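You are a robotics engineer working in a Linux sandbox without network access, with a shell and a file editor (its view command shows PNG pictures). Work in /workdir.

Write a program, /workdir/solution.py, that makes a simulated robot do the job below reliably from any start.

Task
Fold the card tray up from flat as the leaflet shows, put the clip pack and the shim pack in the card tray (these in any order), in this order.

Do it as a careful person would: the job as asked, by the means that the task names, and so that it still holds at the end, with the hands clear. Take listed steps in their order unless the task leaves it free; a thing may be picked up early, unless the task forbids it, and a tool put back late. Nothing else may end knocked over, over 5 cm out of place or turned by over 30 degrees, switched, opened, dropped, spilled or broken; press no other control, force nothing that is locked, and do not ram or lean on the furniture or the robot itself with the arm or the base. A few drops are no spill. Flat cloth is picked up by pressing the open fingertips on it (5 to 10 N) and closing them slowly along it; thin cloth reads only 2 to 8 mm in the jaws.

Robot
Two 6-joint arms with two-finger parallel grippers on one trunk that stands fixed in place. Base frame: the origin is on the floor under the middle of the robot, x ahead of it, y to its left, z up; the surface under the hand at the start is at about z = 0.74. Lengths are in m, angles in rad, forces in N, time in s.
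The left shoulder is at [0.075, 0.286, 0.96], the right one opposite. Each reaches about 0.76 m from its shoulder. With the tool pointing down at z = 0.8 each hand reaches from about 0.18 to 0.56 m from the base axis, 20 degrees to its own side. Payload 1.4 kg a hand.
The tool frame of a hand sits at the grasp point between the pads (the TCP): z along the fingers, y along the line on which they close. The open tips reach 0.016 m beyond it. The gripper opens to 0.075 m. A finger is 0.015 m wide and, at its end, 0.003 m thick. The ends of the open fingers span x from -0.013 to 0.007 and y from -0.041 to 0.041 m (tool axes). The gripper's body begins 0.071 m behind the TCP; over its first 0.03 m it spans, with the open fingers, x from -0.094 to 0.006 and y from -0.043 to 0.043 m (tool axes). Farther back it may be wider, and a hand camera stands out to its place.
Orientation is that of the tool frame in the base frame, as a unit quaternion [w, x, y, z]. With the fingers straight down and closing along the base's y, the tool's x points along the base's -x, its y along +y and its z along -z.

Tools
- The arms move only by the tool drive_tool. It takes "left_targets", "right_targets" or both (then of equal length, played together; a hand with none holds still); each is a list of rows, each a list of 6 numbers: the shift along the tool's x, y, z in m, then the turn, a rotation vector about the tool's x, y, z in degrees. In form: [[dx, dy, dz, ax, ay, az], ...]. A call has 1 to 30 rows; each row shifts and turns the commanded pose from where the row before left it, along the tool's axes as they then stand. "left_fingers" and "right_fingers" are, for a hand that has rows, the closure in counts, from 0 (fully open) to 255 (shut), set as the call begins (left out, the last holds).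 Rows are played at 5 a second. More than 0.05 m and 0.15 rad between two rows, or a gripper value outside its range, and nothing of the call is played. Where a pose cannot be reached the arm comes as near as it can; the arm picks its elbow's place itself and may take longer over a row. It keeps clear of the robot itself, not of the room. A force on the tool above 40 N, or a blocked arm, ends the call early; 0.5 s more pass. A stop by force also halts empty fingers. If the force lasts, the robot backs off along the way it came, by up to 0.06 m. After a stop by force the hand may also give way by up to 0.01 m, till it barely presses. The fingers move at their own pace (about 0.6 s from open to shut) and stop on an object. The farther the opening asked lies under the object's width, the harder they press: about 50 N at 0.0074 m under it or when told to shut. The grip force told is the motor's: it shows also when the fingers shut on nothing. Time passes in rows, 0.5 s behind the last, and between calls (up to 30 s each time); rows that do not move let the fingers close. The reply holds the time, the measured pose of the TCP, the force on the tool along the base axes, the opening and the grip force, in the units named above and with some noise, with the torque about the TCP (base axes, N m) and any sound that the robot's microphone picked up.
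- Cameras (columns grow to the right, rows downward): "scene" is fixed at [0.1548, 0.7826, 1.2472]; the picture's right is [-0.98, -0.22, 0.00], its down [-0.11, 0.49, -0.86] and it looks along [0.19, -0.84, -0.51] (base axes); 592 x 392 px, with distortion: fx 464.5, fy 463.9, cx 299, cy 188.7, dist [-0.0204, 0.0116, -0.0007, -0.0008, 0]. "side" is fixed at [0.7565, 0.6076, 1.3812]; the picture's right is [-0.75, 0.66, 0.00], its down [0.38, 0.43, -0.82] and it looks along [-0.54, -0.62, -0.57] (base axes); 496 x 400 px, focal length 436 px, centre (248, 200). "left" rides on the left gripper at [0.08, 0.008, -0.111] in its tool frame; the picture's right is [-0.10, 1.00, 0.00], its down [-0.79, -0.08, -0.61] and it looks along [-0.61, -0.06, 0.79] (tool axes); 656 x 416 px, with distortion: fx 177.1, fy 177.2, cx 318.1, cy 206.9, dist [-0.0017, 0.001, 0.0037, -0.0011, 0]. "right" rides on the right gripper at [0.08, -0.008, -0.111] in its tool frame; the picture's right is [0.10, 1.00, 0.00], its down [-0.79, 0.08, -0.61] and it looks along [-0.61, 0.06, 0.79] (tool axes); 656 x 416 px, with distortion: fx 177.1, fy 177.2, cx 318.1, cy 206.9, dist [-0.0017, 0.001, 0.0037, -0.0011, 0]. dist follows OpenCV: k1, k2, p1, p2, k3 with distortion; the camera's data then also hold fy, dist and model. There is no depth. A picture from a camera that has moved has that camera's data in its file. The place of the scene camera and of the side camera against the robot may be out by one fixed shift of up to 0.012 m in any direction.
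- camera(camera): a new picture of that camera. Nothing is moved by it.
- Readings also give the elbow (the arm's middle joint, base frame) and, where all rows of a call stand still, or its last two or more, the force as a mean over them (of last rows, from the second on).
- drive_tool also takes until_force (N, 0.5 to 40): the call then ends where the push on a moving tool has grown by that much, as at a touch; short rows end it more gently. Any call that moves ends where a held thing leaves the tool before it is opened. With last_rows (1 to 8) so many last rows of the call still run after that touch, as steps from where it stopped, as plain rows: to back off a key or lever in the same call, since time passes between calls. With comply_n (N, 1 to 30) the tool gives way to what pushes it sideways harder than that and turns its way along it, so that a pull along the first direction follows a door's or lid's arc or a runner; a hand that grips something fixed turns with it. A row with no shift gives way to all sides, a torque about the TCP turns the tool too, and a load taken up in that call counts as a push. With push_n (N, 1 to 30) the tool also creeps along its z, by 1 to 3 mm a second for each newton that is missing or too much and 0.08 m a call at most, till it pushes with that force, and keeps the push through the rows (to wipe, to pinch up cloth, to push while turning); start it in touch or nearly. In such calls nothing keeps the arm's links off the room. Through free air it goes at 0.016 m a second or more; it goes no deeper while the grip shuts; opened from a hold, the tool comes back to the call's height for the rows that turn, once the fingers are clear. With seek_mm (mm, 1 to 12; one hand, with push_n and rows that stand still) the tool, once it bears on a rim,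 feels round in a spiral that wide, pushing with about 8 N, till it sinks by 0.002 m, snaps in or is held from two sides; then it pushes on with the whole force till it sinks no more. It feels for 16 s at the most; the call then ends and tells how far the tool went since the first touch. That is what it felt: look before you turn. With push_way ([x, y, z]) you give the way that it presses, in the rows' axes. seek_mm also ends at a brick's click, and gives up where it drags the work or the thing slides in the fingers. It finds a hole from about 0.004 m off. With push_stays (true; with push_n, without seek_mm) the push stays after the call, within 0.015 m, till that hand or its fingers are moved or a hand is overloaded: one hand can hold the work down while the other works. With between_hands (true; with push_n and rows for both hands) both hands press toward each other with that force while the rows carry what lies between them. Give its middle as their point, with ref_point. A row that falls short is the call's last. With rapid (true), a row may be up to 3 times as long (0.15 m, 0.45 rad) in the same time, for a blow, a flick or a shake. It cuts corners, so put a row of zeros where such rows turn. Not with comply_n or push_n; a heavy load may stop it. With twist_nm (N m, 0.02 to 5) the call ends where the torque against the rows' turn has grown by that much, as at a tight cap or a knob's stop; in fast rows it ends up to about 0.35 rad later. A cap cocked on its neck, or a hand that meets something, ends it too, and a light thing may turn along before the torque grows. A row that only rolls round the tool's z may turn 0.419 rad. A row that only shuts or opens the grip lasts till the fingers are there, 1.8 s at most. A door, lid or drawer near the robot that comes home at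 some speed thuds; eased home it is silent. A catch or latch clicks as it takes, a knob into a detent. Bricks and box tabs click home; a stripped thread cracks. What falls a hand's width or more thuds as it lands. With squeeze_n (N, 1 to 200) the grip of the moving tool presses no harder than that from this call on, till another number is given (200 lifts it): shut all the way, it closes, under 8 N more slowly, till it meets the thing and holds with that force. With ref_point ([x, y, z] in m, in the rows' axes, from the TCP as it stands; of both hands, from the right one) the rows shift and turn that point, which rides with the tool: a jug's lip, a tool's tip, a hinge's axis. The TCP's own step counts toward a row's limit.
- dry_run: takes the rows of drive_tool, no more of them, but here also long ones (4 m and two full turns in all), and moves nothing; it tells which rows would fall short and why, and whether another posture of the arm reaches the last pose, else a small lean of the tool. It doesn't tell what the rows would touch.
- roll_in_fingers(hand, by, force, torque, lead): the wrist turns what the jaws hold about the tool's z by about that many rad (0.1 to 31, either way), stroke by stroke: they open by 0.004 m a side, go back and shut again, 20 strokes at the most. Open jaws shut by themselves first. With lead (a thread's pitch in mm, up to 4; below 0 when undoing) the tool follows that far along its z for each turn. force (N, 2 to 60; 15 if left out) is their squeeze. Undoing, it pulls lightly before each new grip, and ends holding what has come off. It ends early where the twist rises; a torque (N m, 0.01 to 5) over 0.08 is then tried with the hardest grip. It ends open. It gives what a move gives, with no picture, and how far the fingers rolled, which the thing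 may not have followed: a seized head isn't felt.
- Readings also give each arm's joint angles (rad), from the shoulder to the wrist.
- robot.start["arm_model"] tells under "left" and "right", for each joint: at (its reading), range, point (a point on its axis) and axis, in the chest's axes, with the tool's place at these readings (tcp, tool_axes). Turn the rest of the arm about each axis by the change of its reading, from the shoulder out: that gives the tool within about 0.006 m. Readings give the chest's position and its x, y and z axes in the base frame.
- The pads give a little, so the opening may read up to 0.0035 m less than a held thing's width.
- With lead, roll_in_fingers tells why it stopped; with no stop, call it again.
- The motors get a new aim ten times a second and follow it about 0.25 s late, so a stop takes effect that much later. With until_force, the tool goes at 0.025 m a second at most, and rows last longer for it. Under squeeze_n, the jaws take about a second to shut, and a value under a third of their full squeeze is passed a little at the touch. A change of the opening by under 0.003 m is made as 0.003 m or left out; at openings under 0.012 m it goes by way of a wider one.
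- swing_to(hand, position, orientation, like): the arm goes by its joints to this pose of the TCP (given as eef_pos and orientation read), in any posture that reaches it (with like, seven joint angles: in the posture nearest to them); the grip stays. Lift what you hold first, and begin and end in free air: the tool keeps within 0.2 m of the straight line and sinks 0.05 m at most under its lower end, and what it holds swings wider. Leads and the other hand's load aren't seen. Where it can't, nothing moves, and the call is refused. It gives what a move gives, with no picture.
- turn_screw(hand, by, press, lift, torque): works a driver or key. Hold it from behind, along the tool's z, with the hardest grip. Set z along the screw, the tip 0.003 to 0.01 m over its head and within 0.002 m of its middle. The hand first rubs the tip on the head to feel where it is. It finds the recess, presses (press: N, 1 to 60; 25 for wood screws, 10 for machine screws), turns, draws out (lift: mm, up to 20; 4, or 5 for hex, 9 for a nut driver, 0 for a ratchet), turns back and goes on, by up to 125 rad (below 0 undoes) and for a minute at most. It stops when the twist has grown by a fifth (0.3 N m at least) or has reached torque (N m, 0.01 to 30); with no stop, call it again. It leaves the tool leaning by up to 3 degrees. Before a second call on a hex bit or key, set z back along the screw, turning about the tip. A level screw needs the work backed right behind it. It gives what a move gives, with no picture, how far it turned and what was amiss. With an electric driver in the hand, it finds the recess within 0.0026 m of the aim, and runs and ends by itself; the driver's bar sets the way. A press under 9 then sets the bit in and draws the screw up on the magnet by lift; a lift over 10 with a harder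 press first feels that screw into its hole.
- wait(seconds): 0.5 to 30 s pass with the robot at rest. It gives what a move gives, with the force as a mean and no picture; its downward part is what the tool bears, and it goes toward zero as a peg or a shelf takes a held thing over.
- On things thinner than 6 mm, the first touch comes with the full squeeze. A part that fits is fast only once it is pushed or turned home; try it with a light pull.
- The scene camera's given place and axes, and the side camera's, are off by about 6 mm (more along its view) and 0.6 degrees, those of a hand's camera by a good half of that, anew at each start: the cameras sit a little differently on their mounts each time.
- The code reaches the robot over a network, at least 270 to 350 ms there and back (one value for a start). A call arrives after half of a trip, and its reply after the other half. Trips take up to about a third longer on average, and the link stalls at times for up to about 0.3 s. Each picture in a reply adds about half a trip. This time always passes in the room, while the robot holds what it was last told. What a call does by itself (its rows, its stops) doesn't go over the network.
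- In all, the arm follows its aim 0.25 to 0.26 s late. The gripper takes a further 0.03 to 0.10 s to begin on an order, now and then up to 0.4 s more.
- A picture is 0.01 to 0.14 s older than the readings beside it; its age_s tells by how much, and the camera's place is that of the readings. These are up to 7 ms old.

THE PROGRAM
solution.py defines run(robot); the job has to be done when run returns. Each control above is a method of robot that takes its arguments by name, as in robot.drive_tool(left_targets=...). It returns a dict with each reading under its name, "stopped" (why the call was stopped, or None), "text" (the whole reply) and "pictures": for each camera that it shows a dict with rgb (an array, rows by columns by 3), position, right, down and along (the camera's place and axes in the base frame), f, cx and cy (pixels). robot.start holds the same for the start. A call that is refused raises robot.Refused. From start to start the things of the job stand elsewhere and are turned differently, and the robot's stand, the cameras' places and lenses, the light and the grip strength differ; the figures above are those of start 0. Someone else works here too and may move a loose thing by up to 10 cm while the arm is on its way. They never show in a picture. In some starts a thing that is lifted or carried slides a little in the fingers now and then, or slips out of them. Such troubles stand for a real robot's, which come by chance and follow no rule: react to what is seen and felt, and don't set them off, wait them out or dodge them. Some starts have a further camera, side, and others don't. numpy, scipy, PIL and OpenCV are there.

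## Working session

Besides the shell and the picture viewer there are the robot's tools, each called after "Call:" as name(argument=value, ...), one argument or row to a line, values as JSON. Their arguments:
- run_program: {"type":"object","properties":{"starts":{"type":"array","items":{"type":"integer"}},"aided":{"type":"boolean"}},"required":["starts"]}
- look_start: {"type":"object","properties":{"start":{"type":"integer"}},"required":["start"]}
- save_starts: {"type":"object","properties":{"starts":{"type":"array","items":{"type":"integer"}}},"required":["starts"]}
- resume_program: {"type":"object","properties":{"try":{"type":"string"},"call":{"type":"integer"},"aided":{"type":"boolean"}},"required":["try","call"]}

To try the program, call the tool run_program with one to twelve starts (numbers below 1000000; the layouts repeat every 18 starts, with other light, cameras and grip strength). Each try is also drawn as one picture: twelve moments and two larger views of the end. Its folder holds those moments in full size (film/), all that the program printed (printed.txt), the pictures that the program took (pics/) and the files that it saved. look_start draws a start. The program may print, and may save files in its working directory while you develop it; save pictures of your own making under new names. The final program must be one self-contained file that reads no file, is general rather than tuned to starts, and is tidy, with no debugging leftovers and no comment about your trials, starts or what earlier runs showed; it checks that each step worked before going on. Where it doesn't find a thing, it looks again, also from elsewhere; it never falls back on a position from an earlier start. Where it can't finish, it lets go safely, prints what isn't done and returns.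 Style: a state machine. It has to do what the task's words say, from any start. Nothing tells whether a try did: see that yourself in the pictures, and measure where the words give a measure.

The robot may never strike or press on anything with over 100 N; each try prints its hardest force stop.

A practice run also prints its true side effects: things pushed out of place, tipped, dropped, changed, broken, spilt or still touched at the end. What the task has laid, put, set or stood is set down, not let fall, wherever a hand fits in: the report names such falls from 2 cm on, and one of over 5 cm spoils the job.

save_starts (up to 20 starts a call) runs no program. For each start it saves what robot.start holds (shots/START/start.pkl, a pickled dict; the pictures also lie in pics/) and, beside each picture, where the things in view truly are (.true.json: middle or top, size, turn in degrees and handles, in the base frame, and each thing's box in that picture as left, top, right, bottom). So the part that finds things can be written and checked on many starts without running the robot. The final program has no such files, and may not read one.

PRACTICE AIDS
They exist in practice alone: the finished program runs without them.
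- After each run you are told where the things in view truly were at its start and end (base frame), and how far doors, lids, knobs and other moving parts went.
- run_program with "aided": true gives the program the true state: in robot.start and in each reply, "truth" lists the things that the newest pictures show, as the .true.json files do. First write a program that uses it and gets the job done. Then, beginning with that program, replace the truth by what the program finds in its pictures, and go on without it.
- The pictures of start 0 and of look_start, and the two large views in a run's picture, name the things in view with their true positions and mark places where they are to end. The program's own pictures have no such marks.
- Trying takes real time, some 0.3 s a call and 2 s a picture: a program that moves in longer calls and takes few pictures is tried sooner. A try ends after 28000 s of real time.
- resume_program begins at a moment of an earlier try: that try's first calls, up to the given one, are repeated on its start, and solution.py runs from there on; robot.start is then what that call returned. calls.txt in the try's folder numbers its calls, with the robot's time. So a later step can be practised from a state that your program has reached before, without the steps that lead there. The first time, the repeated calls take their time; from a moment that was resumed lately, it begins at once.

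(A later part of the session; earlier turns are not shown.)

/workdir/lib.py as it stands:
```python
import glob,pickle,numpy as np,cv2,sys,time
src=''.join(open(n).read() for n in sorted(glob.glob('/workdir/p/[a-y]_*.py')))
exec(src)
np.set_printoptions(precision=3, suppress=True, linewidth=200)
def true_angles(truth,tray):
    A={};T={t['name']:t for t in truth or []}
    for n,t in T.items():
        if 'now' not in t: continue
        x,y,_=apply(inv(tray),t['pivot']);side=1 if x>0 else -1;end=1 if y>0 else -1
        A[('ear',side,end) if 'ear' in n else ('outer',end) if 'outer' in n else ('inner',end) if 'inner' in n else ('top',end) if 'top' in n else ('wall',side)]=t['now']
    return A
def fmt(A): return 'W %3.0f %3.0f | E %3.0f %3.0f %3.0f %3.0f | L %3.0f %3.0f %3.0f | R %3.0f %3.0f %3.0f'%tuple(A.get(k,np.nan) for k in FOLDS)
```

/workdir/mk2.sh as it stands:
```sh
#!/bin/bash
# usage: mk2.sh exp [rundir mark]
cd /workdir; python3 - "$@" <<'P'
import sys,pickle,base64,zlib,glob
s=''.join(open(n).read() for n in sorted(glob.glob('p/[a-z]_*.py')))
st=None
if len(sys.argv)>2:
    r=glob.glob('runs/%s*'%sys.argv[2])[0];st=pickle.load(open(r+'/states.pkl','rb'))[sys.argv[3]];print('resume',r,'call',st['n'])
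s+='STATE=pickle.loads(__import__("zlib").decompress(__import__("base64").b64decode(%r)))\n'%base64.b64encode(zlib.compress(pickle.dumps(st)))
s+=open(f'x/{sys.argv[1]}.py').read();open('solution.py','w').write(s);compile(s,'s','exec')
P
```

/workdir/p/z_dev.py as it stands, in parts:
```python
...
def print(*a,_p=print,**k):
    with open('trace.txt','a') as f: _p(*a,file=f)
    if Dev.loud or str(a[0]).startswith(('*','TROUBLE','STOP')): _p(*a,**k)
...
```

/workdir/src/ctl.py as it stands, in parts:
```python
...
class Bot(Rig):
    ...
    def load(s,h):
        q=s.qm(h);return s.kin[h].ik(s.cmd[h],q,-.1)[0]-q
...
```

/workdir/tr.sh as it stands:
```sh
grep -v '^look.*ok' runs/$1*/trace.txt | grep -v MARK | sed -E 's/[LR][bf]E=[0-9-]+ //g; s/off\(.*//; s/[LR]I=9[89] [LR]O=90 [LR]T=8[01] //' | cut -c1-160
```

```bash
cd /workdir; for r in runs/07[2-9]*_start{5,23,41} runs/08*_start59; do [ -f $r/trace.txt ] && { echo $r; grep -E '^(slide|slid|TROUBLE|grip \()' $r/trace.txt | sed -E 's/\|.*//' | cut -c1-150; }; done; sed -n '612,641p' runs/086_start1013/calls.txt | tr '\n' ';'; ls runs/086_start1013/pics | tail -60 | tr '\n' ' '; cat feas.py
```

```text
runs/072_start5
TROUBLE tip wall: stopped in row 3 (left hand): the force on the tool passed its limit at 40 N (the readings are from after the stop); the commanded p
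TROUBLE lift flap: stopped in row 4 (left hand): the arm was blocked; the commanded pose is now the measured one
TROUBLE lift flap: stopped in row 6 (left hand): the arm was blocked; the commanded pose is now the measured one
slide 609 l p(-7 105 13) e(-1 -1 -3) F(0 -2 10) w9.0 
slide 610 l p(-8 105 4) e(-2 -0 -8) F(-1 -2 10) w9.2 
slide 611 l p(-8 105 -2) e(-2 -0 -11) F(0 -2 8) w9.2 
slide 614 l p(-9 109 -2) e(-3 3 -18) F(-0 -3 6) w9.0 
slide 615 l p(-9 108 -3) e(-3 3 -15) F(-2 -1 12) w9.0 
slide 616 l p(-9 108 -3) e(-3 3 -12) F(-1 -1 14) w9.0 
slide 669 l p(-9 82 50) e(-3 -23 34) F(-3 -2 28) w0.0 
slide 670 l p(-12 84 47) e(-6 -22 35) F(-2 -2 30) w0.0 
slide 671 l p(-12 84 44) e(-6 -22 35) F(-2 -2 32) w0.0 
slide 674 l p(-11 83 45) e(-5 -22 29) F(-3 -0 30) w0.0 
slide 675 l p(-13 84 42) e(-7 -22 30) F(-2 -2 32) w0.0 
slide 676 l p(-13 84 41) e(-7 -22 32) F(-0 -2 36) w0.0 
slide 729 l p(-9 84 51) e(-3 -21 35) F(-3 -2 28) w0.0 
slide 730 l p(-11 85 46) e(-5 -20 34) F(-5 -1 32) w0.0 
slide 731 l p(-12 86 45) e(-6 -20 36) F(-4 0 34) w0.0 
slide 734 l p(-12 86 46) e(-6 -20 30) F(-3 -1 31) w0.0 
slide 735 l p(-12 86 44) e(-6 -19 32) F(-3 -2 35) w0.0 
slide 736 l p(-13 86 43) e(-7 -20 34) F(-4 -1 37) w0.0 
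slide 789 l p(-6 112 52) e(0 6 36) F(-2 3 29) w0.0 
slide 790 l p(-9 113 47) e(-3 8 35) F(-1 1 32) w0.0 
slide 791 l p(-9 114 46) e(-3 9 37) F(-1 1 34) w0.0 
slide 794 l p(-10 112 46) e(-4 7 30) F(-2 2 33) w0.0 
slide 795 l p(-10 113 45) e(-4 8 33) F(-3 3 36) w0.0 
TROUBLE roll end: stopped in row 3 (left hand): the arm was blocked; the commanded pose is now the measured one
slide 849 l p(-8 109 53) e(-2 4 37) F(-3 2 30) w7.3 
slide 850 l p(-9 110 48) e(-3 5 36) F(-2 1 32) w7.3 
slide 851 l p(-11 111 46) e(-5 5 37) F(-1 2 33) w7.3 
slide 854 l p(-9 110 48) e(-3 5 32) F(-4 1 33) w0.0 
slide 855 l p(-9 111 47) e(-3 6 35) F(-1 1 36) w0.0 
slide 856 l p(-9 112 46) e(-3 6 37) F(-1 1 38) w0.0 
runs/075_start23
grip (396 -92 738 29) T(394 -97 740 27 0) 23 r p(-58 -320 -2) e(0 1 -0) F(-2 1 4) w54.6 
TROUBLE tip wall: out of reach
TROUBLE tip wall: out of reach
TROUBLE tip wall: out of reach
TROUBLE tip wall: out of reach
TROUBLE tip wall: out of reach
TROUBLE tip wall: out of reach
TROUBLE tip wall: out of reach
TROUBLE tip wall: out of reach
TROUBLE tip wall: out of reach
runs/076_start23
TROUBLE fold ears: the right hand cannot reach
TROUBLE fold ears: the right hand cannot reach
TROUBLE fold ears: the right hand cannot reach
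TROUBLE fold ears: the right hand cannot reach
TROUBLE fold ears: the right hand cannot reach
runs/078_start23
grip (395 -90 737 29) T(394 -97 740 27 0) 23 r p(-56 -320 -2) e(1 -2 0) F(-2 1 4) w54.3 
TROUBLE fold ears: the right hand cannot reach
TROUBLE fold ears: the right hand cannot reach
TROUBLE fold ears: the right hand cannot reach
slide 1027 l p(-6 102 15) e(0 -4 -1) F(-1 -1 9) w9.2 
slide 1028 l p(-6 102 6) e(-0 -3 -6) F(-1 -1 10) w9.5 
slide 1143 r p(-2 -102 11) e(4 4 -5) F(0 2 8) w9.5 
slide (122 -44 0) 1159 l p(-48 243 159) e(-0 -0 2) F(4 0 -0) w74.8 
slid (200 469 737 112) T(226 466 740 -70 0) 1170 l p(-133 419 116) e(4 1 2) F(1 0 -2) w0.0 
slide (61 -51 0) 1171 l p(-45 244 159) e(3 0 2) F(-5 1 -2) w0.0 
slid (256 421 737 111) T(280 417 740 -70 0) 1182 l p(-83 364 114) e(-1 -2 0) F(-1 1 -2) w0.0 
grip (254 424 739 111) T(281 417 740 -70 0) 1191 l p(-90 376 4) e(-0 -0 1) F(-1 -1 3) w51.2 
grip (567 -292 736 0) T(564 -308 740 -2 0) 1222 r p(136 -374 -3) e(-1 0 0) F(-3 0 4) w54.3 
runs/077_start41
grip (397 -89 737 30) T(394 -96 740 28 0) 23 r p(-57 -318 -2) e(1 1 0) F(-1 -0 4) w54.2 
TROUBLE lift flap: stopped in row 5 (left hand): the arm was blocked; the commanded pose is now the measured one
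TROUBLE lift flap: stopped in row 6 (left hand): the arm was blocked; the commanded pose is now the measured one
slide 555 l p(-6 104 16) e(-0 -1 -0) F(0 -1 10) w9.3 
runs/078_start41
grip (397 -89 737 30) T(393 -96 740 28 0) 23 r p(-57 -318 -2) e(1 1 1) F(-1 -0 5) w54.2 
TROUBLE fold ears: the right hand cannot reach
TROUBLE fold ears: the right hand cannot reach
TROUBLE fold ears: the right hand cannot reach
TROUBLE fold ears: the right hand cannot reach
TROUBLE fold ears: the right hand cannot reach
runs/079_start41
slide 575 l p(-6 103 13) e(0 -3 -3) F(0 -1 9) w9.3 
slide 712 r p(-4 -103 10) e(2 3 -6) F(2 3 9) w9.3 
slide 713 r p(-3 -103 1) e(3 2 -11) F(-1 1 9) w9.6 
slide (138 -116 0) 729 l p(-54 252 160) e(-3 2 3) F(2 -1 0) w74.4 
slid (218 393 739 113) T(243 392 740 -69 0) 740 l p(-128 348 113) e(4 -3 -1) F(0 -0 -2) w0.0 
slide (40 -69 0) 741 l p(-51 252 158) e(0 3 1) F(-4 2 -2) w0.0 
slid (262 329 738 113) T(285 325 740 -69 0) 752 l p(-98 279 114) e(1 -3 1) F(1 0 -0) w0.0 
grip (262 332 740 113) T(285 325 740 -69 0) 761 l p(-96 290 4) e(0 -0 -0) F(-1 -1 2) w51.2 
grip (565 -273 737 1) T(564 -289 740 -1 0) 792 r p(134 -350 -2) e(0 0 1) F(-5 0 3) w54.2 
612 1379.9 s drive_tool;613 1381.8 s drive_tool;614 1383.7 s drive_tool;615 1385.8 s drive_tool;616 1387.5 s drive_tool;617 1390.4 s drive_tool;618 1394.4 s drive_tool;619 1394.8 s camera;620 1399.1 s drive_tool;621 1399.5 s camera;622 1403.2 s drive_tool;623 1406.3 s drive_tool;624 1406.8 s camera;625 1411.1 s drive_tool;626 1411.5 s camera;627 1416.4 s drive_tool;628 1420.9 s drive_tool;629 1421.3 s camera;630 1423.4 s drive_tool;631 1423.8 s camera;632 1425.6 s drive_tool;633 1427.6 s drive_tool;634 1429.8 s drive_tool;635 1434.2 s drive_tool;636 1435.8 s drive_tool;637 1437.0 s drive_tool;638 1438.2 s swing_to;639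 1439.9 s drive_tool;640 1441.9 s drive_tool;641 1443.6 s swing_to;734_right.json 734_right.png 736_right.json 736_right.png 747_left.json 747_left.png 749_left.json 749_left.png 752_right.json 752_right.png 754_right.json 754_right.png 764_left.json 764_left.png 766_left.json 766_left.png 769_right.json 769_right.png 771_right.json 771_right.png 782_left.json 782_left.png 784_left.json 784_left.png 787_right.json 787_right.png 789_right.json 789_right.png 799_left.json 799_left.png 801_left.json 801_left.png 804_right.json 804_right.png 806_right.json 806_right.png 816_left.json 816_left.png 818_left.json 818_left.png 822_right.json 822_right.png 824_right.json 824_right.png 834_left.json 834_left.png 836_left.json 836_left.png 839_right.json 839_right.png 841_right.json 841_right.png 851_left.json 851_left.png 853_left.json 853_left.png 856_right.json 856_right.png 858_right.json 858_right.png from lib import *
import lib
lib.say=lambda *a,**k:None;lib.mark=lambda *a:None
st=pickle.load(open('shots/0/start.pkl','rb'))
class R: start=st
REC=[]
_plan=Arm.plan
def plan(s,path,push=None):
    aim=s.aim;worst=0
    for T in path[::2]+path[-1:]:
        aim,turn=s.solve(T,aim);worst=max(worst,turn);REC.append((s.hand,T,aim,turn,CUR[0]))
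    s.goal,s.aim,s.q=path[-1],aim,aim
    return path
Arm.plan=plan;Arm.learn_lag=lambda s:None
CUR=['']
class FR(Rig):
    def play(s,paths,options):
        for h in paths: s.arms[h].gap=60
    def wait(s,t): pass
class FE:
    angles=dict(FLAT)
    def look(s,*a): return True
def go(x,y,yaw,only=None):
    rig=FR(R);rig.tray=flat_pose(x,y,yaw);H=Hands(rig,FE());REC.clear();H.rest(*HANDS)
    def do(name,f):
        if only and not any(o in name for o in only): return
        CUR[0]=name;f();CUR[0]='rest';H.rest(*HANDS)
    for side,n in((NEAR,'N'),(FAR,'F')):
        hand='left' if (y if side==FAR else y-.012*yaw)>=0 else 'right'
        do('pinch'+n,lambda:H.pinch_wall(hand,side,(14,28,42)))
        do('holdW'+n,lambda:H.hold(OTHER[hand],*((14, 56, -10, -3) if side == NEAR else (-25, 56, -17, 3))))
        do('raise'+n,lambda:H.raise_wall(hand,side,27,150))
    for h in HANDS:
        do('earF'+h[0],lambda:H.fold_ear(h,FAR));do('earN'+h[0],lambda:H.fold_ear(h,NEAR))
        do('pflap'+h[0],lambda:H.pinch_flap(h));do('rflap'+h[0],lambda:H.raise_flap(h,104))
        def roll(): H.hold(OTHER[h],-15,60);H.roll_end(h,False,FAR,2)
        do('roll'+h[0],roll)
    bad={}
    for hand,T,q,turn,name in REC:
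        if turn>.03: bad[name+':'+hand[0]]=max(bad.get(name+':'+hand[0],0),turn)
    return bad
def leaflet_gap():
    a,b=np.array([.589,.293,.74]),np.array([.253,.569,.74]);u=(b-a)/np.linalg.norm(b-a);back=np.array([u[1],-u[0],0]);n=-back*cosd(40)+np.array([0,0,sind(40)]);best={}
    for hand,T,q,turn,name in REC:
        P=np.vstack([apply(T,hand_points(60)),apply(T,HAND_CORNERS)]);d=((P-a)@n).min();best[name]=min(best.get(name,9),d)
    return sorted((round(1000*v),k) for k,v in best.items())[:2]
if __name__=='__main__':
    for a in sys.argv[1:]:
        x,y,yaw=map(float,a.split(','));t=time.time();b=go(x/1000,y/1000,yaw);print(a,' '.join('%s=%.2f'%i for i in b.items()),leaflet_gap(),flush=True)
```

```bash
cd /workdir; ./mk2.sh all
```

```text
(no output)
```

Call:
run_program(
  starts=[1013,1015],
  aided=true,
)

```text
start 1013: the program ran to its end; ended at 1772 s after 797 calls; force stops 0; side effects: none; picture: runs/087_start1013/film.png
truly, at the start (base frame, m): card tray middle [0.267, 0.202, 0.741], turned -54.0 degrees; clip pack middle [0.105, 0.507, 0.753], turned -159.0 degrees; card tray inside top [0.27, 0.204, 0.743], turned -54.0 degrees; shim pack middle [0.394, -0.097, 0.751], turned -63.0 degrees; card tray right front ear middle [0.267, 0.036, 0.741], turned to 0.0 degrees (shut 90.0, open 0.0); card tray right outer wall middle [0.348, 0.088, 0.741], turned to 0.0 degrees (shut 90.0, open 0.0); card tray right wall top middle [0.369, 0.06, 0.741], turned to 0.0 degrees (shut 90.0, open 0.0); card tray right inner wall middle [0.389, 0.032, 0.741], turned to 0.0 degrees (shut 90.0, open 0.0); card tray front wall middle [0.187, 0.144, 0.741], turned to 0.0 degrees (shut 90.0, open 0.0); card tray right back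 ear middle [0.424, 0.149, 0.741], turned to 0.0 degrees (shut 90.0, open 0.0); card tray back wall middle [0.346, 0.259, 0.741], turned to 0.0 degrees (shut 90.0, open 0.0); card tray left inner wall middle [0.144, 0.372, 0.741], turned to 0.0 degrees (shut 90.0, open 0.0); card tray left front ear middle [0.109, 0.255, 0.741], turned to 0.0 degrees (shut 90.0, open 0.0); card tray left wall top middle [0.164, 0.344, 0.741], turned to 0.0 degrees (shut 90.0, open 0.0); card tray left outer wall middle [0.185, 0.315, 0.741], turned to 0.0 degrees (shut 90.0, open 0.0); card tray left back ear middle [0.266, 0.368, 0.741], turned to 0.0 degrees (shut 90.0, open 0.0)
truly, at the end (base frame, m): card tray middle [0.409, 0.062, 0.741], turned -86.0 degrees; clip pack middle [0.189, 0.431, 0.753], turned -160.0 degrees; card tray inside top [0.413, 0.062, 0.743], turned -86.0 degrees; shim pack middle [0.564, -0.288, 0.751], turned -90.0 degrees; card tray left wall top middle [0.402, 0.167, 0.805], turned to 81.2 degrees (shut 90.0, open 0.0); card tray left front ear middle [0.366, 0.164, 0.771], turned to 89.6 degrees (shut 90.0, open 0.0); card tray left outer wall middle [0.402, 0.17, 0.773], turned to 89.6 degrees (shut 90.0, open 0.0); card tray left inner wall middle [0.403, 0.163, 0.775], turned to 98.1 degrees (shut 90.0, open 0.0); card tray left back ear middle [0.439, 0.169, 0.772], turned to 89.6 degrees (shut 90.0, open 0.0); leaflet middle [0.468, 0.488, 0.873], turned -39.0 degrees; card tray front wall middle [0.343, 0.058, 0.773], turned to 90.9 degrees (shut 90.0, open 0.0); card tray right wall top middle [0.415, -0.043, 0.805], turned to 80.2 degrees (shut 90.0, open 0.0); card tray right front ear middle [0.379, -0.045, 0.771], turned to 89.6 degrees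 (shut 90.0, open 0.0); card tray right outer wall middle [0.416, -0.047, 0.773], turned to 89.6 degrees (shut 90.0, open 0.0); card tray right inner wall middle [0.415, -0.04, 0.775], turned to 99.1 degrees (shut 90.0, open 0.0); card tray back wall middle [0.476, 0.066, 0.773], turned to 89.0 degrees (shut 90.0, open 0.0)
truly, parts that move: card tray right front ear turns from 90 (shut) to 0 (open) degrees: 0 at the start, -17.3 to 138.6 on the way, 89.6 at the end; card tray right outer wall turns from 90 (shut) to 0 (open) degrees: 0 at the start, -0.5 to 90.4 on the way, 89.6 at the end; card tray right wall top turns from 90 (shut) to 0 (open) degrees: 0 at the start, -0.1 to 99.7 on the way, 80.2 at the end; card tray right inner wall turns from 90 (shut) to 0 (open) degrees: 0 at the start, -0.1 to 110.2 on the way, 99.1 at the end; card tray front wall turns from 90 (shut) to 0 (open) degrees: 0 at the start, 0 to 142.7 on the way, 90.9 at the end; card tray right back ear turns from 90 (shut) to 0 (open) degrees: 0 at the start, -14.8 to 139.5 on the way, 89.6 at the end; card tray back wall turns from 90 (shut) to 0 (open) degrees: 0 at the start, 0 to 142 on the way, 89 at the end; card tray left inner wall turns from 90 (shut) to 0 (open) degrees: 0 at the start, -0.2 to 107 on the way, 98.1 at the end
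TROUBLE fold ears: the right hand cannot reach
TROUBLE stow: out of reach
TROUBLE stow: the clip pack is out of reach
TROUBLE stow: the clip pack is out of reach
TROUBLE stow: the clip pack is out of reach
TROUBLE stow: the clip pack is out of reach
TROUBLE stow: the clip pack is out of reach
TROUBLE stow: the clip pack is out of reach
TROUBLE stow: the clip pack is out of reach
TROUBLE stow: the clip pack is out of reach
* Not done: the clip pack is not in the tray; the shim pack is not in the tray.

start 1015: the program ran to its end; ended at 1464 s after 664 calls; force stops 2, the hardest at 40 N; side effects: none; picture: runs/087_start1015/film.png
truly, at the start (base frame, m): card tray middle [0.414, -0.106, 0.741], turned -90.0 degrees; clip pack middle [0.531, 0.148, 0.753], turned -6.0 degrees; card tray inside top [0.418, -0.106, 0.743], turned -90.0 degrees; shim pack middle [0.594, -0.284, 0.751], turned -131.0 degrees; card tray right inner wall middle [0.414, -0.315, 0.741], turned to 0.0 degrees (shut 90.0, open 0.0); card tray right front ear middle [0.317, -0.241, 0.741], turned to 0.0 degrees (shut 90.0, open 0.0); card tray right wall top middle [0.414, -0.281, 0.741], turned to 0.0 degrees (shut 90.0, open 0.0); card tray right outer wall middle [0.414, -0.246, 0.741], turned to 0.0 degrees (shut 90.0, open 0.0); card tray left inner wall middle [0.414, 0.103, 0.741], turned to 0.0 degrees (shut 90.0, open 0.0)
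truly, at the end (base frame, m): card tray middle [0.398, -0.013, 0.741], turned -91.0 degrees; clip pack middle [0.388, 0.028, 0.756], turned 88.0 degrees; card tray inside top [0.402, -0.013, 0.743], turned -91.0 degrees; shim pack middle [0.381, -0.055, 0.754], turned -91.0 degrees; card tray right wall top middle [0.395, -0.118, 0.805], turned to 80.5 degrees (shut 90.0, open 0.0); card tray right front ear middle [0.359, -0.117, 0.771], turned to 89.6 degrees (shut 90.0, open 0.0); card tray right outer wall middle [0.395, -0.121, 0.773], turned to 89.6 degrees (shut 90.0, open 0.0); card tray left wall top middle [0.4, 0.092, 0.805], turned to 80.3 degrees (shut 90.0, open 0.0); card tray right inner wall middle [0.396, -0.114, 0.774], turned to 98.8 degrees (shut 90.0, open 0.0); card tray left outer wall middle [0.4, 0.095, 0.773], turned to 89.6 degrees (shut 90.0, open 0.0); card tray right back ear middle [0.432, -0.119, 0.772], turned to 89.6 degrees (shut 90.0, open 0.0); card tray left inner wall middle [0.4, 0.088, 0.775], turned to 98.9 degrees (shut 90.0, open 0.0); card tray front wall middle [0.332, -0.012, 0.773], turned to 90.7 degrees (shut 90.0, open 0.0); card tray back wall middle [0.465, -0.014, 0.773], turned to 89.2 degrees (shut 90.0, open 0.0); leaflet middle [0.687, 0.076, 0.873], turned -92.0 degrees
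truly, parts that move: card tray right inner wall turns from 90 (shut) to 0 (open) degrees: 0 at the start, -0.2 to 109.8 on the way, 98.8 at the end; card tray right front ear turns from 90 (shut) to 0 (open) degrees: 0 at the start, -12.1 to 146.5 on the way, 89.6 at the end; card tray right wall top turns from 90 (shut) to 0 (open) degrees: 0 at the start, -0.1 to 99.4 on the way, 80.5 at the end; card tray right outer wall turns from 90 (shut) to 0 (open) degrees: 0 at the start, -0.1 to 90.4 on the way, 89.6 at the end; card tray left inner wall turns from 90 (shut) to 0 (open) degrees: 0 at the start, -0.2 to 106.5 on the way, 98.9 at the end; card tray front wall turns from 90 (shut) to 0 (open) degrees: 0 at the start, 0 to 140.7 on the way, 90.7 at the end; card tray left wall top turns from 90 (shut) to 0 (open) degrees: 0 at the start, -0.1 to 98.5 on the way, 80.3 at the end; card tray left front ear turns from 90 (shut) to 0 (open) degrees: 0 at the start, -12.1 to 148.8 on the way, 89.6 at the end
STOP 261 stopped in row 2 (left hand): the force on the tool passed its limit at 40 N (the readings are from after the 
TROUBLE raise wall: stopped in row 2 (left hand): the force on the tool passed its limit at 40 N (the readings are from after the stop); the commanded pose is now the measured one
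STOP 317 stopped in row 3 (left hand): the force on the tool passed its limit at 40 N (the readings are from after the 
TROUBLE raise wall: stopped in row 3 (left hand): the force on the tool passed its limit at 40 N (the readings are from after the stop); the commanded pose is now the measured one
* The tray is folded and both packs are in it.
```

```bash
cd /workdir; bash tr.sh 087_start1013 | grep -n -A14 '^slide (' | cut -c1-200 | head -30;  bash tr.sh 087_start1013 | grep -B6 -A3 'TROUBLE fold'; echo; bash tr.sh 087_start1015 | sed -n '/^beside/,$p' | head -60; grep MARK runs/087_start1013/trace.txt | tr '\n' ' ' | sed 's/MARK//g'
```

```text
121:slide (138 -116 0) 627 l p(-66 236 158) e(-3 -0 1) F(3 -1 -0) w74.3 | RI=99 RO=90 RT=80 b=89 f=91 tray(409 62 4) 
122-see clip pack m13 (79 504 739 112) T(105 507 740 -69 0) 629 l p(-269 473 112) e(-2 -1 -3) F(-0 -4 1) w0.0 | b=89 f=91 tray(409 62 4) 
123-see clip pack m16 (79 506 740 113) T(105 507 740 -69 0) 631 l p(-274 459 64) e(0 -2 -3) F(0 0 2) w0.0 | LO=90 LT=81 b=89 f=91 tray(409 62 4) 
124-  ! 635 left hand out of reach, approached as far as the arm can: row 16 (row 16: the arm would meet the robot's body; short by 0.005 m and 0.0 rad)
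125-TROUBLE stow: out of reach
126-M 651 W 94 90 E 96 91 105 91 L 91 77 100 R 97 79 98 <- T W 91 89 E 90 90 90 90 L 90 81 98 R 90 80 99 tray(409 62 4) 
127:slide (122 -44 0) 652 l p(-63 235 160) e(-0 -1 3) F(3 -1 -0) w75.0 | RI=99 RO=90 RT=80 b=89 f=91 tray(409 62 4) 
128-see clip pack m46 (145 442 738 -160) T(189 431 740 -70 0) 654 l p(-273 465 115) e(0 3 1) F(-1 -3 -1) w0.0 | b=89 f=91 tray(409 62 4) 
129-TROUBLE stow: the clip pack is out of reach
130-M 672 W 94 91 E 92 91 91 91 L 91 77 98 R 92 74 99 <- T W 91 89 E 90 90 90 90 L 90 81 98 R 90 80 99 tray(409 62 4) 
131-TROUBLE stow: the clip pack is out of reach
132-M 689 W 94 90 E 91 89 105 105 L 91 78 98 R 92 78 99 <- T W 91 89 E 90 90 90 90 L 90 81 98 R 90 80 99 tray(409 62 4) 
133-TROUBLE stow: the clip pack is out of reach
134-M 706 W 94 90 E 91 93 105 91 L 91 76 99 R 97 80 98 <- T W 91 89 E 90 90 90 90 L 90 81 98 R 90 80 99 tray(409 62 4) 
135-TROUBLE stow: the clip pack is out of reach
136-M 723 W 94 90 E 91 89 105 91 L 91 76 99 R 97 80 98 <- T W 91 89 E 90 90 90 90 L 90 81 98 R 90 80 99 tray(409 62 4) 
137-TROUBLE stow: the clip pack is out of reach
138-M 740 W 94 90 E 93 94 105 91 L 91 79 97 R 97 80 98 <- T W 91 89 E 90 90 90 90 L 90 81 98 R 90 80 99 tray(409 62 4) 
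139-TROUBLE stow: the clip pack is out of reach
140-M 757 W 94 90 E 93 91 105 91 L 91 77 100 R 98 79 98 <- T W 91 89 E 90 90 90 90 L 90 81 98 R 90 80 99 tray(409 62 4) 
141-TROUBLE stow: the clip pack is out of reach
M 264 W 84 83 E 0 0 0 0 L 0 0 0 R 0 0 0 <- T W 82 83 E -5 -5 -2 -2 L 0 0 0 R 0 0 -0 tray(401 31 11) 
swept 275 l p(66 70 27) e(-5 3 0) F(-3 3 2) w74.8 | b=76 f=82 tray(401 31 11) 
ear 276 l p(59 71 21) e(-4 4 -5) F(4 -1 1) w43.1 | b=76 f=82 tray(401 31 11) 
swept 282 l p(-69 70 26) e(2 3 -1) F(-2 3 3) w74.8 | b=74 f=80 tray(401 31 11) 
ear 283 l p(-61 67 26) e(2 -0 -1) F(-3 1 1) w43.3 | b=74 f=76 tray(401 31 11) 
M 297 W 82 75 E 77 0 75 0 L 0 0 0 R 0 0 0 <- T W 80 74 E 76 -5 74 -2 L 0 0 0 R 0 0 -0 tray(401 31 11) 
TROUBLE fold ears: the right hand cannot reach
M 319 W 82 75 E 77 0 75 0 L 0 0 0 R 0 0 0 <- T W 80 74 E 76 -5 74 -2 L 0 0 0 R 0 0 -0 tray(400 35 11) 
M 341 W 86 75 E 76 0 75 0 L 0 0 0 R 0 0 0 <- T W 80 74 E 76 -5 74 -2 L 0 -0 0 R 0 0 0 tray(406 37 4) 
swept 352 r p(62 -70 22) e(-9 -3 -5) F(-7 -3 1) w74.6 | b=80 f=80 tray(406 37 4) 

beside 148 r p(-103 -58 5) e(-1 0 -0) F(1 0 1) w74.9 | f=29 tray(385 -16 1) 
up30 149 r p(-81 -49 8) e(3 9 3) F(-8 -2 2) w74.9 | f=29 tray(385 -16 1) 
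up50 150 r p(-66 -49 28) e(4 9 2) F(-4 2 -5) w74.9 | f=52 tray(385 -16 1) 
up70 151 r p(-62 -50 33) e(1 8 3) F(-8 -2 -2) w58.1 | f=65 tray(386 -16 2) 
up90 152 r p(-42 -50 37) e(12 9 2) F(-7 0 -0) w40.6 | f=95 tray(386 -16 2) 
up115 153 r p(-13 -51 32) e(16 8 -5) F(-10 -1 2) w41.0 | f=124 tray(390 -16 4) 
up150 154 r p(-5 -51 29) e(4 7 5) F(-0 1 10) w40.6 | f=139 tray(390 -16 4) 
M 169 W 82 0 E 0 0 0 0 L 0 0 0 R 0 0 0 <- T W 81 0 E -1 -1 0 0 L 0 0 0 R 0 0 0 tray(390 -16 4) 
pinch 179 r p(97 -65 -4) e(0 1 -1) F(-4 -1 29) w67.5 | f=81 tray(392 -16 4) 
lift12 180 r p(97 -67 7) e(4 -1 0) F(1 -1 18) w62.8 | b=16 f=81 tray(392 -16 4) 
lift22 181 r p(94 -67 9) e(0 -1 -2) F(2 -0 18) w51.9 | b=3 f=81 tray(393 -16 4) 
M 192 W 83 2 E 0 0 0 0 L 0 0 0 R 0 0 0 <- T W 81 4 E -1 -1 0 0 L 0 0 0 R 0 0 0 tray(393 -16 4) 
pinch 203 r p(95 -67 -4) e(-2 -1 -2) F(-3 -1 29) w66.7 | b=4 f=81 tray(394 -16 4) 
lift12 204 r p(95 -69 6) e(1 -3 -1) F(-1 -1 20) w63.6 | b=17 f=81 tray(394 -16 4) 
lift22 205 r p(94 -69 10) e(1 -3 -2) F(2 -1 20) w59.7 | b=25 f=81 tray(394 -16 4) 
M 217 W 83 6 E 0 0 0 0 L 0 0 0 R 0 0 0 <- T W 81 8 E -1 -1 0 0 L 0 0 0 R 0 0 0 tray(391 -15 3) 
pinch 228 r p(96 -66 -4) e(-1 -0 -2) F(-3 -1 28) w62.8 | b=8 f=81 tray(391 -15 3) 
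lift14 229 r p(94 -68 6) e(-1 -2 -2) F(2 -0 22) w60.5 | b=25 f=81 tray(391 -15 3) 
lift28 230 r p(92 -69 13) e(-1 -3 -1) F(1 -1 19) w58.5 | b=38 f=81 tray(391 -15 3) 
lift42 231 r p(88 -69 19) e(-1 -3 0) F(1 -2 17) w58.5 | b=52 f=81 tray(391 -15 3) 
M 243 W 82 24 E 0 0 3 3 L 0 0 0 R 0 0 0 <- T W 81 27 E -1 -1 0 0 L 0 0 0 R 0 0 0 tray(390 -15 3) 
beside 254 r p(100 -61 1) e(-4 -3 -2) F(-1 -1 3) w74.9 | b=27 f=81 tray(390 -15 3) 
up24 255 r p(83 -61 1) e(-4 -3 -1) F(8 1 -0) w74.9 | b=28 f=81 tray(390 -15 3) 
up35 256 r p(77 -61 10) e(-4 -3 -3) F(7 0 -2) w74.9 | b=38 f=81 tray(390 -15 3) 
up50 257 r p(68 -61 21) e(-2 -2 -4) F(10 1 -3) w74.9 | b=50 f=81 tray(390 -15 3) 
up70 258 r p(62 -61 30) e(-1 -2 0) F(9 0 -2) w58.1 | b=68 f=81 tray(390 -15 3) 
up90 259 r p(44 -61 32) e(-10 -2 -3) F(7 0 1) w40.6 | b=96 f=81 tray(390 -15 3) 
up115 260 r p(10 -65 22) e(-19 -7 -15) F(10 0 1) w41.0 | b=135 f=81 tray(386 -18 0) 
STOP 261 stopped in row 2 (left hand): the force on the tool passed its limit at 40 N (the readings are from after the 
TROUBLE raise wall: stopped in row 2 (left hand): the force on the tool passed its limit at 40 N (the readings are from after the stop); the commanded pose is n
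M 277 W 81 72 E 0 0 0 0 L 0 0 0 R 0 0 0 <- T W 81 71 E -1 -1 -1 -1 L 0 0 0 R 0 0 0 tray(347 -4 -8) 
M 299 W 83 71 E 0 0 0 0 L 0 0 0 R 0 0 0 <- T W 80 70 E -1 -1 -1 -1 L 0 -0 0 R 0 0 0 tray(399 -21 1) 
beside 311 r p(80 -59 35) e(-0 -1 0) F(1 -0 1) w56.9 | b=70 f=80 tray(399 -21 0) 
up71 312 r p(46 -65 26) e(-16 -7 -9) F(5 2 -0) w56.9 | b=85 f=80 tray(399 -21 0) 
up90 313 r p(43 -65 23) e(-11 -7 -10) F(6 1 -2) w40.2 | b=101 f=80 tray(399 -21 0) 
up115 314 r p(12 -72 21) e(-16 -13 -16) F(8 -1 -0) w40.6 | b=122 f=80 tray(389 -25 -5) 
up150 315 r p(12 -70 15) e(4 -12 -10) F(1 -2 8) w40.6 | b=135 f=80 tray(389 -25 -5) 
STOP 317 stopped in row 3 (left hand): the force on the tool passed its limit at 40 N (the readings are from after the 
TROUBLE raise wall: stopped in row 3 (left hand): the force on the tool passed its limit at 40 N (the readings are from after the stop); the commanded pose is n
M 333 W 81 80 E 0 0 0 0 L 0 0 0 R 0 0 0 <- T W 80 79 E -1 -1 -1 -1 L 0 -0 0 R 0 0 0 tray(369 -15 -11) 
M 355 W 83 80 E 0 0 0 0 L 0 0 0 R 0 0 0 <- T W 80 78 E -1 -1 -1 -1 L 0 -0 0 R 0 -0 0 tray(391 -17 0) 
swept 365 l p(71 69 29) e(0 2 3) F(-5 3 2) w74.9 | b=74 f=80 tray(391 -17 0) 
ear 366 l p(61 70 23) e(-2 3 -3) F(4 0 0) w35.1 | b=79 f=80 tray(391 -17 0) 
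swept 372 l p(-66 68 28) e(4 1 2) F(-2 3 2) w74.9 | b=73 f=77 tray(391 -17 0) 
ear 373 l p(-60 68 29) e(3 1 2) F(-3 1 2) w30.4 | b=73 f=82 tray(391 -17 0) 
M 387 W 80 74 E 81 0 80 0 L 0 0 0 R 0 0 0 <- T W 78 73 E 78 -1 78 -1 L 0 -0 0 R 0 -0 0 tray(391 -17 0) 
swept 397 r p(67 -68 26) e(-4 -2 -1) F(-6 -3 1) w74.5 | b=76 f=78 tray(391 -17 0) 
ear 398 r p(61 -70 25) e(-2 -3 -1) F(4 0 0) w35.1 | b=80 f=78 tray(391 -17 0) 
swept 404 r p(-70 -70 26) e(0 -3 -1) F(-3 -3 2) w74.9 | b=76 f=78 tray(391 -17 0) 
ear 405 r p(-60 -67 27) e(3 -0 0) F(-2 -0 2) w35.5 | b=76 f=79 tray(391 -17 0) 
M 419 W 79 78 E 80 79 80 78 L 0 0 0 R 0 0 0 <- T W 78 76 E 78 78 78 77 L 0 -0 0 R 0 -0 0 tray(391 -17 0) 
pinch 433 l p(-7 202 -4) e(-1 4 -1) F(0 -0 20) w69.4 | b=76 f=78 tray(391 -17 0) 
lift 436 l p(-7 201 12) e(-1 3 -3) F(-5 4 20) w62.8 | LI=20 LT=9 b=76 f=78 tray(391 -17 0) 
p0 443 l p(-1 203 16) e(5 12 -1) F(4 3 0) w49.5 | LI=9 LO=2 b=76 f=76 tray(391 -17 0) 
p1 444 l p(-6 131 111) e(-0 4 -5) F(1 2 -2) w49.5 | LI=16 LO=57 LT=8 b=76 f=76 tray(391 -17 0) 
M 457 W 77 77 E 80 78 80 79 L 22 9 5 R 0 0 0 <- T W 76 76 E 78 78 78 77 L 25 1 9 R 0 -0 0 tray(391 -17 0) 
roll 467 l p(-5 213 38) e(1 0 -2) F(5 2 -2) w16.4 | LI=9 LO=26 b=76 f=76 tray(391 -17 0) 
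roll 468 l p(-6 193 55) e(0 3 -1) F(4 2 -1) w30.0 | LI=11 LO=39 LT=3 b=76 f=76 tray(391 -17 0) 
roll 469 l p(-6 161 65) e(-0 4 -2) F(5 3 -2) w30.0 | LI=11 LO=59 LT=4 b=75 f=76 tray(391 -17 0) 
roll 470 l p(-6 120 76) e(-0 -3 1) F(5 2 -2) w30.0 | LI=11 LO=85 LT=4 b=74 f=76 tray(391 -17 0) 
 survey0 ()  park14 ('shim pack',)  centre35 ()  centre47 ()  calibrate59 ()  inspect89 ()  tip_wall98 (-1,)  inspect113 ()  tip_wall122 (-1,)  inspect139 ()  raise_wall148 (-1,)  inspect171 ()  tip_wall180 (1,)  inspect196 ()  tip_wall205 (1,)  inspect222 ()  raise_wall231 (1,)  inspect255 ()  fold_ears264 (1,)  inspect288 ()  fold_ears297 (-1,)  recover303 ()  inspect309 ()  centre319 ()  inspect332 ()  fold_ears341 (-1,)  inspect365 ()  centre374 ()  inspect387 ()  lift_flap396 (1,)  inspect425 ()  roll_end434 (1,)  grippedleft (1,)  inspect480 ()  centre489 ()  inspect502 ()  centre511 ()  inspect524 ()  lift_flap533 (-1,)  inspect563 ()  roll_end572 (-1,)  grippedright (-1,)  inspect617 ()  stow626 ('clip pack',)  recover635 ()  inspect641 ()  stow651 ('clip pack',)  stow655 ('clip pack',)  recover656 ()  inspect662 ()  stow672 ('clip pack',)  recover673 ()  inspect679 ()  stow689 ('clip pack',)  recover690 ()  inspect696 ()  stow706 ('clip pack',)  recover707 ()  inspect713 ()  stow723 ('clip pack',)  recover724 ()  inspect730 ()  stow740 ('clip pack',)  recover741 ()  inspect747 ()  stow757 ('clip pack',)  recover758 ()  inspect764 ()  stow774 ('clip pack',)  recover775 ()  inspect781 ()  stow791 ('clip pack',)  end ('clip pack',) 
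```

```bash
cd /workdir; cat lib.py | head -20; python3 - <<'E'
from lib import *
L=pickle.load(open(glob.glob('runs/087_start1015')[0]+'/log.pkl','rb'))['log']
for e in L:
    if e['kind']=='drive_tool' and (247<=e['n']<=262 or 305<=e['n']<=318 or 143<=e['n']<=156):
        r=e['r'];print(e['n'],'L',np.round(r['left_eef_pos'],3),r['left_ft_force'],'%.0f'%np.linalg.norm(r['left_ft_force']),'R',np.round(r['right_eef_pos'],3),r['right_ft_force'],(r['stopped'] or '')[:30])
E
```

```text
import glob,pickle,numpy as np,cv2,sys,time
src=''.join(open(n).read() for n in sorted(glob.glob('/workdir/p/[a-y]_*.py')))
exec(src)
np.set_printoptions(precision=3, suppress=True, linewidth=200)
def true_angles(truth,tray):
    A={};T={t['name']:t for t in truth or []}
    for n,t in T.items():
        if 'now' not in t: continue
        x,y,_=apply(inv(tray),t['pivot']);side=1 if x>0 else -1;end=1 if y>0 else -1
        A[('ear',side,end) if 'ear' in n else ('outer',end) if 'outer' in n else ('inner',end) if 'inner' in n else ('top',end) if 'top' in n else ('wall',side)]=t['now']
    return A
def fmt(A): return 'W %3.0f %3.0f | E %3.0f %3.0f %3.0f %3.0f | L %3.0f %3.0f %3.0f | R %3.0f %3.0f %3.0f'%tuple(A.get(k,np.nan) for k in FOLDS)
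143 L [0.384 0.05  0.756] [0.2, 0.6, 22.4] 22 R [ 0.301 -0.303  0.918] [3.2, 0.9, -0.4] 
144 L [0.384 0.05  0.756] [0.1, 1.1, 21.6] 22 R [ 0.283 -0.093  0.846] [-3.5, -2.7, -0.1] 
146 L [0.384 0.05  0.756] [0.2, 1.4, 21.0] 21 R [ 0.283 -0.092  0.846] [0.8, 0.4, 0.6] 
147 L [0.384 0.05  0.756] [0.6, 1.1, 22.0] 22 R [ 0.278 -0.094  0.768] [-0.4, 0.4, 1.6] 
148 L [0.384 0.05  0.756] [1.4, 0.4, 21.4] 21 R [ 0.28  -0.093  0.76 ] [0.9, 0.5, 1.3] 
149 L [0.384 0.05  0.756] [0.6, 1.3, 22.3] 22 R [ 0.303 -0.084  0.763] [-7.6, -1.9, 1.7] 
150 L [0.384 0.05  0.756] [0.9, 2.0, 22.5] 23 R [ 0.319 -0.084  0.783] [-3.6, 1.4, -5.2] 
151 L [0.384 0.05  0.755] [0.4, 0.7, 21.9] 22 R [ 0.324 -0.085  0.789] [-8.1, -1.8, -1.6] 
152 L [0.384 0.05  0.755] [-0.1, 1.0, 22.9] 23 R [ 0.344 -0.084  0.795] [-7.2, 0.0, -0.4] 
153 L [0.385 0.051 0.755] [0.4, 0.9, 21.5] 22 R [ 0.373 -0.084  0.79 ] [-10.1, -1.4, 1.9] 
154 L [0.385 0.051 0.755] [1.1, 0.9, 22.3] 22 R [ 0.379 -0.084  0.784] [-0.4, 1.3, 9.9] 
156 L [0.385 0.051 0.755] [0.9, 1.5, 21.6] 22 R [ 0.38  -0.083  0.8  ] [-6.7, -1.4, 1.1] 
247 L [0.354 0.045 0.765] [-0.3, 0.3, 1.4] 1 R [ 0.298 -0.304  0.921] [3.1, 1.8, 0.1] 
248 L [0.352 0.048 0.758] [-1.2, 2.3, 8.2] 9 R [ 0.298 -0.304  0.921] [3.7, 0.1, 0.2] 
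249 L [0.352 0.05  0.756] [-2.6, 2.1, 23.3] 24 R [ 0.297 -0.304  0.921] [2.4, 1.0, 0.9] 
250 L [0.352 0.05  0.756] [-3.8, 3.5, 23.8] 24 R [ 0.497 -0.085  0.844] [-8.1, -3.5, -1.0] 
252 L [0.353 0.05  0.756] [-4.5, 2.8, 23.9] 24 R [ 0.498 -0.084  0.846] [-8.4, -2.3, -1.0] 
253 L [0.353 0.05  0.756] [-4.1, 2.1, 24.2] 25 R [ 0.492 -0.084  0.763] [-0.7, -0.9, 1.6] 
254 L [0.353 0.05  0.756] [-4.1, 2.9, 24.6] 25 R [ 0.491 -0.083  0.758] [-1.0, -1.1, 2.9] 
255 L [0.353 0.05  0.756] [-2.7, 3.6, 24.4] 25 R [ 0.473 -0.084  0.759] [8.2, 1.5, -0.1] 
256 L [0.353 0.05  0.756] [-4.2, 3.8, 24.3] 25 R [ 0.468 -0.084  0.767] [6.5, 0.7, -2.5] 
257 L [0.353 0.05  0.756] [-4.4, 3.2, 24.3] 25 R [ 0.459 -0.085  0.778] [9.7, 1.5, -3.3] 
258 L [0.353 0.05  0.756] [-3.3, 2.8, 24.3] 25 R [ 0.452 -0.085  0.786] [8.7, 0.8, -2.1] 
259 L [0.353 0.05  0.756] [-3.6, 1.9, 24.8] 25 R [ 0.433 -0.086  0.785] [7.1, 0.7, 1.2] 
260 L [0.352 0.05  0.756] [-4.0, 2.7, 24.7] 25 R [ 0.4   -0.093  0.775] [9.7, 0.8, 1.1] 
261 L [0.354 0.046 0.76 ] [0.0, 0.3, 0.2] 0 R [ 0.408 -0.09   0.778] [5.2, 1.5, 0.1] stopped in row 2 (left hand): 
262 L [0.354 0.046 0.76 ] [0.1, 0.2, 0.3] 0 R [ 0.404 -0.092  0.775] [0.9, 1.0, -0.6] 
305 L [0.362 0.043 0.758] [-0.6, 1.6, 8.1] 8 R [ 0.302 -0.303  0.92 ] [2.4, -0.5, -0.1] 
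306 L [0.362 0.046 0.756] [-5.4, 1.5, 23.7] 24 R [ 0.302 -0.303  0.92 ] [3.8, 0.9, 0.7] 
307 L [0.362 0.046 0.756] [-4.8, 2.1, 24.3] 25 R [ 0.47  -0.095  0.847] [-6.1, -2.7, -0.4] 
309 L [0.362 0.046 0.756] [-4.7, 2.4, 23.4] 24 R [ 0.476 -0.092  0.848] [-6.9, -2.3, -0.3] 
310 L [0.362 0.046 0.756] [-2.7, 1.5, 23.7] 24 R [ 0.474 -0.093  0.797] [0.2, -0.3, 2.0] 
311 L [0.362 0.046 0.756] [-3.7, 1.2, 23.4] 24 R [ 0.475 -0.092  0.79 ] [0.7, -0.2, 1.4] 
312 L [0.362 0.046 0.756] [-3.4, 1.8, 23.0] 23 R [ 0.442 -0.098  0.782] [5.4, 2.0, -0.3] 
313 L [0.362 0.046 0.756] [-3.9, 1.7, 24.0] 24 R [ 0.437 -0.098  0.776] [6.0, 1.0, -1.6] 
314 L [0.361 0.046 0.756] [-5.2, 2.6, 23.5] 24 R [ 0.406 -0.105  0.774] [8.3, -0.4, -0.5] 
315 L [0.361 0.046 0.756] [-4.2, 1.8, 22.1] 23 R [ 0.408 -0.103  0.771] [0.8, -1.6, 7.9] 
317 L [0.362 0.042 0.759] [0.0, -0.4, -0.2] 0 R [ 0.418 -0.101  0.778] [-2.4, -1.3, 0.6] stopped in row 3 (left hand): 
318 L [0.362 0.042 0.759] [-1.2, 0.0, 0.2] 1 R [ 0.411 -0.103  0.775] [-3.6, -1.6, 1.0] 
```

```bash
cd /workdir; cat > solution.py <<'E'
def run(robot):
    for c in robot.start['pictures'] or (): pass
    for c in ('scene','side','left','right'):
        try: robot.camera(camera=c)
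        except Exception as e: print(c,e)
E
cat mont.py
```

```text
import sys,glob,pickle,cv2,numpy as np
# mont.py run n1,n2.. [scale] [crop x0,y0,x1,y1]
r=glob.glob('runs/%s*'%sys.argv[1])[0];d=pickle.load(open(r+'/log.pkl','rb'))
C=[e for e in d['log'] if e['kind']=='cam']
if sys.argv[2].startswith('-'): C=C[int(sys.argv[2]):]
elif ':' in sys.argv[2]: a,b=map(int,sys.argv[2].split(':'));C=[e for e in C if a<=e['n']<=b]
elif sys.argv[2]!='all': C=[e for e in C if str(e['n']) in sys.argv[2].split(',')]
sc=float(sys.argv[3]) if len(sys.argv)>3 else 1
ims=[]
for e in C:
    im=np.zeros((416,656,3),np.uint8);a=e['c']['rgb'][:416,:656,::-1];im[:a.shape[0],:a.shape[1]]=a
    if len(sys.argv)>4: x0,y0,x1,y1=map(int,sys.argv[4].split(','));im=im[y0:y1,x0:x1]
    im=cv2.resize(im,None,fx=sc,fy=sc,interpolation=cv2.INTER_CUBIC if sc>1 else cv2.INTER_AREA);cv2.putText(im,'%d %s'%(e['n'],e['name']),(3,15),0,.55,(0,255,255),1);ims.append(im)
k=max(1,min(len(ims),1990//ims[0].shape[1]))
if len(ims)==4 and k==3:k=2
while len(ims)%k: ims.append(ims[0]*0)
cv2.imwrite('v/a.png',np.vstack([np.hstack(ims[i:i+k]) for i in range(0,len(ims),k)]))
```

Call:
resume_program(
  try="runs/087_start1015",
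  call=316,
  aided=true,
)

```text
start 1015: the program ran to its end; ended at 710 s after 4 calls; force stops 1, the hardest at 40 N; side effects: ct tray is still touched; ct tray back is still touched; picture: runs/088_start1015/film.png
truly, at the start (base frame, m): card tray middle [0.414, -0.106, 0.741], turned -90.0 degrees; clip pack middle [0.531, 0.148, 0.753], turned -6.0 degrees; card tray inside top [0.418, -0.106, 0.743], turned -90.0 degrees; shim pack middle [0.594, -0.284, 0.751], turned -131.0 degrees; card tray right inner wall middle [0.414, -0.315, 0.741], turned to 0.0 degrees (shut 90.0, open 0.0); card tray right front ear middle [0.317, -0.241, 0.741], turned to 0.0 degrees (shut 90.0, open 0.0); card tray right wall top middle [0.414, -0.281, 0.741], turned to 0.0 degrees (shut 90.0, open 0.0); card tray right outer wall middle [0.414, -0.246, 0.741], turned to 0.0 degrees (shut 90.0, open 0.0); card tray left inner wall middle [0.414, 0.103, 0.741], turned to 0.0 degrees (shut 90.0, open 0.0)
truly, at the end (base frame, m): card tray middle [0.389, -0.025, 0.741], turned -96.0 degrees; clip pack middle [0.412, 0.403, 0.753], turned 105.0 degrees; card tray inside top [0.393, -0.025, 0.743], turned -96.0 degrees; shim pack middle [0.594, -0.284, 0.751], turned -131.0 degrees; card tray right back ear middle [0.421, -0.164, 0.763], turned to -1.6 degrees (shut 90.0, open 0.0); card tray back wall middle [0.432, -0.029, 0.764], turned to 135.0 degrees (shut 90.0, open 0.0); card tray front wall middle [0.317, -0.018, 0.773], turned to 80.3 degrees (shut 90.0, open 0.0); card tray left front ear middle [0.33, 0.116, 0.771], turned to -1.2 degrees (shut 90.0, open 0.0); card tray left outer wall middle [0.402, 0.114, 0.742], turned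 to 0.0 degrees (shut 90.0, open 0.0); card tray right outer wall middle [0.375, -0.164, 0.742], turned to 0.1 degrees (shut 90.0, open 0.0); card tray left back ear middle [0.447, 0.105, 0.763], turned to -1.6 degrees (shut 90.0, open 0.0); card tray right wall top middle [0.372, -0.199, 0.742], turned to -0.0 degrees (shut 90.0, open 0.0); card tray left wall top middle [0.405, 0.149, 0.742], turned to -0.1 degrees (shut 90.0, open 0.0); card tray right front ear middle [0.304, -0.152, 0.771], turned to -1.1 degrees (shut 90.0, open 0.0); card tray right inner wall middle [0.368, -0.233, 0.742], turned to 0.0 degrees (shut 90.0, open 0.0); card tray left inner wall middle [0.409, 0.183, 0.742], turned to 0.1 degrees (shut 90.0, open 0.0)
truly, parts that move: card tray right inner wall turns from 90 (shut) to 0 (open) degrees: 0 at the start, 0 to 0.1 on the way, 0 at the end; card tray right front ear turns from 90 (shut) to 0 (open) degrees: 0 at the start, -12.1 to 0 on the way, -1.1 at the end; card tray right wall top turns from 90 (shut) to 0 (open) degrees: 0 at the start, 0 to 0.1 on the way, -0 at the end; card tray right outer wall turns from 90 (shut) to 0 (open) degrees: 0 at the start, 0 to 0.1 on the way, 0.1 at the end; card tray left inner wall turns from 90 (shut) to 0 (open) degrees: 0 at the start, 0 to 0.1 on the way, 0.1 at the end; card tray front wall turns from 90 (shut) to 0 (open) degrees: 0 at the start, 0 to 140.7 on the way, 80.3 at the end; card tray left wall top turns from 90 (shut) to 0 (open) degrees: 0 at the start, -0.1 to 0.1 on the way, -0.1 at the end; card tray left front ear turns from 90 (shut) to 0 (open) degrees: 0 at the start, -12.1 to 0 on the way, -1.2 at the end
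```

```bash
cd /workdir; ls runs/088_start1015/pics | tail -8; python3 - <<'E'
import cv2,glob,numpy as np
fs=sorted(glob.glob('runs/088_start1015/pics/*.png'))[-4:]
ims=[]
for f in fs:
    a=cv2.imread(f);im=np.zeros((416,656,3),np.uint8);im[:a.shape[0],:a.shape[1]]=a;cv2.putText(im,f[-14:],(3,15),0,.5,(0,255,255));ims.append(im)
while len(ims)<4: ims.append(ims[0]*0)
cv2.imwrite('v/a.png',cv2.resize(np.vstack([np.hstack(ims[:2]),np.hstack(ims[2:])]),None,fx=1.3,fy=1.3,interpolation=cv2.INTER_CUBIC))
E
```

```text
366_scene.json
366_scene.png
367_side.json
367_side.png
368_left.json
368_left.png
369_right.json
369_right.png
```

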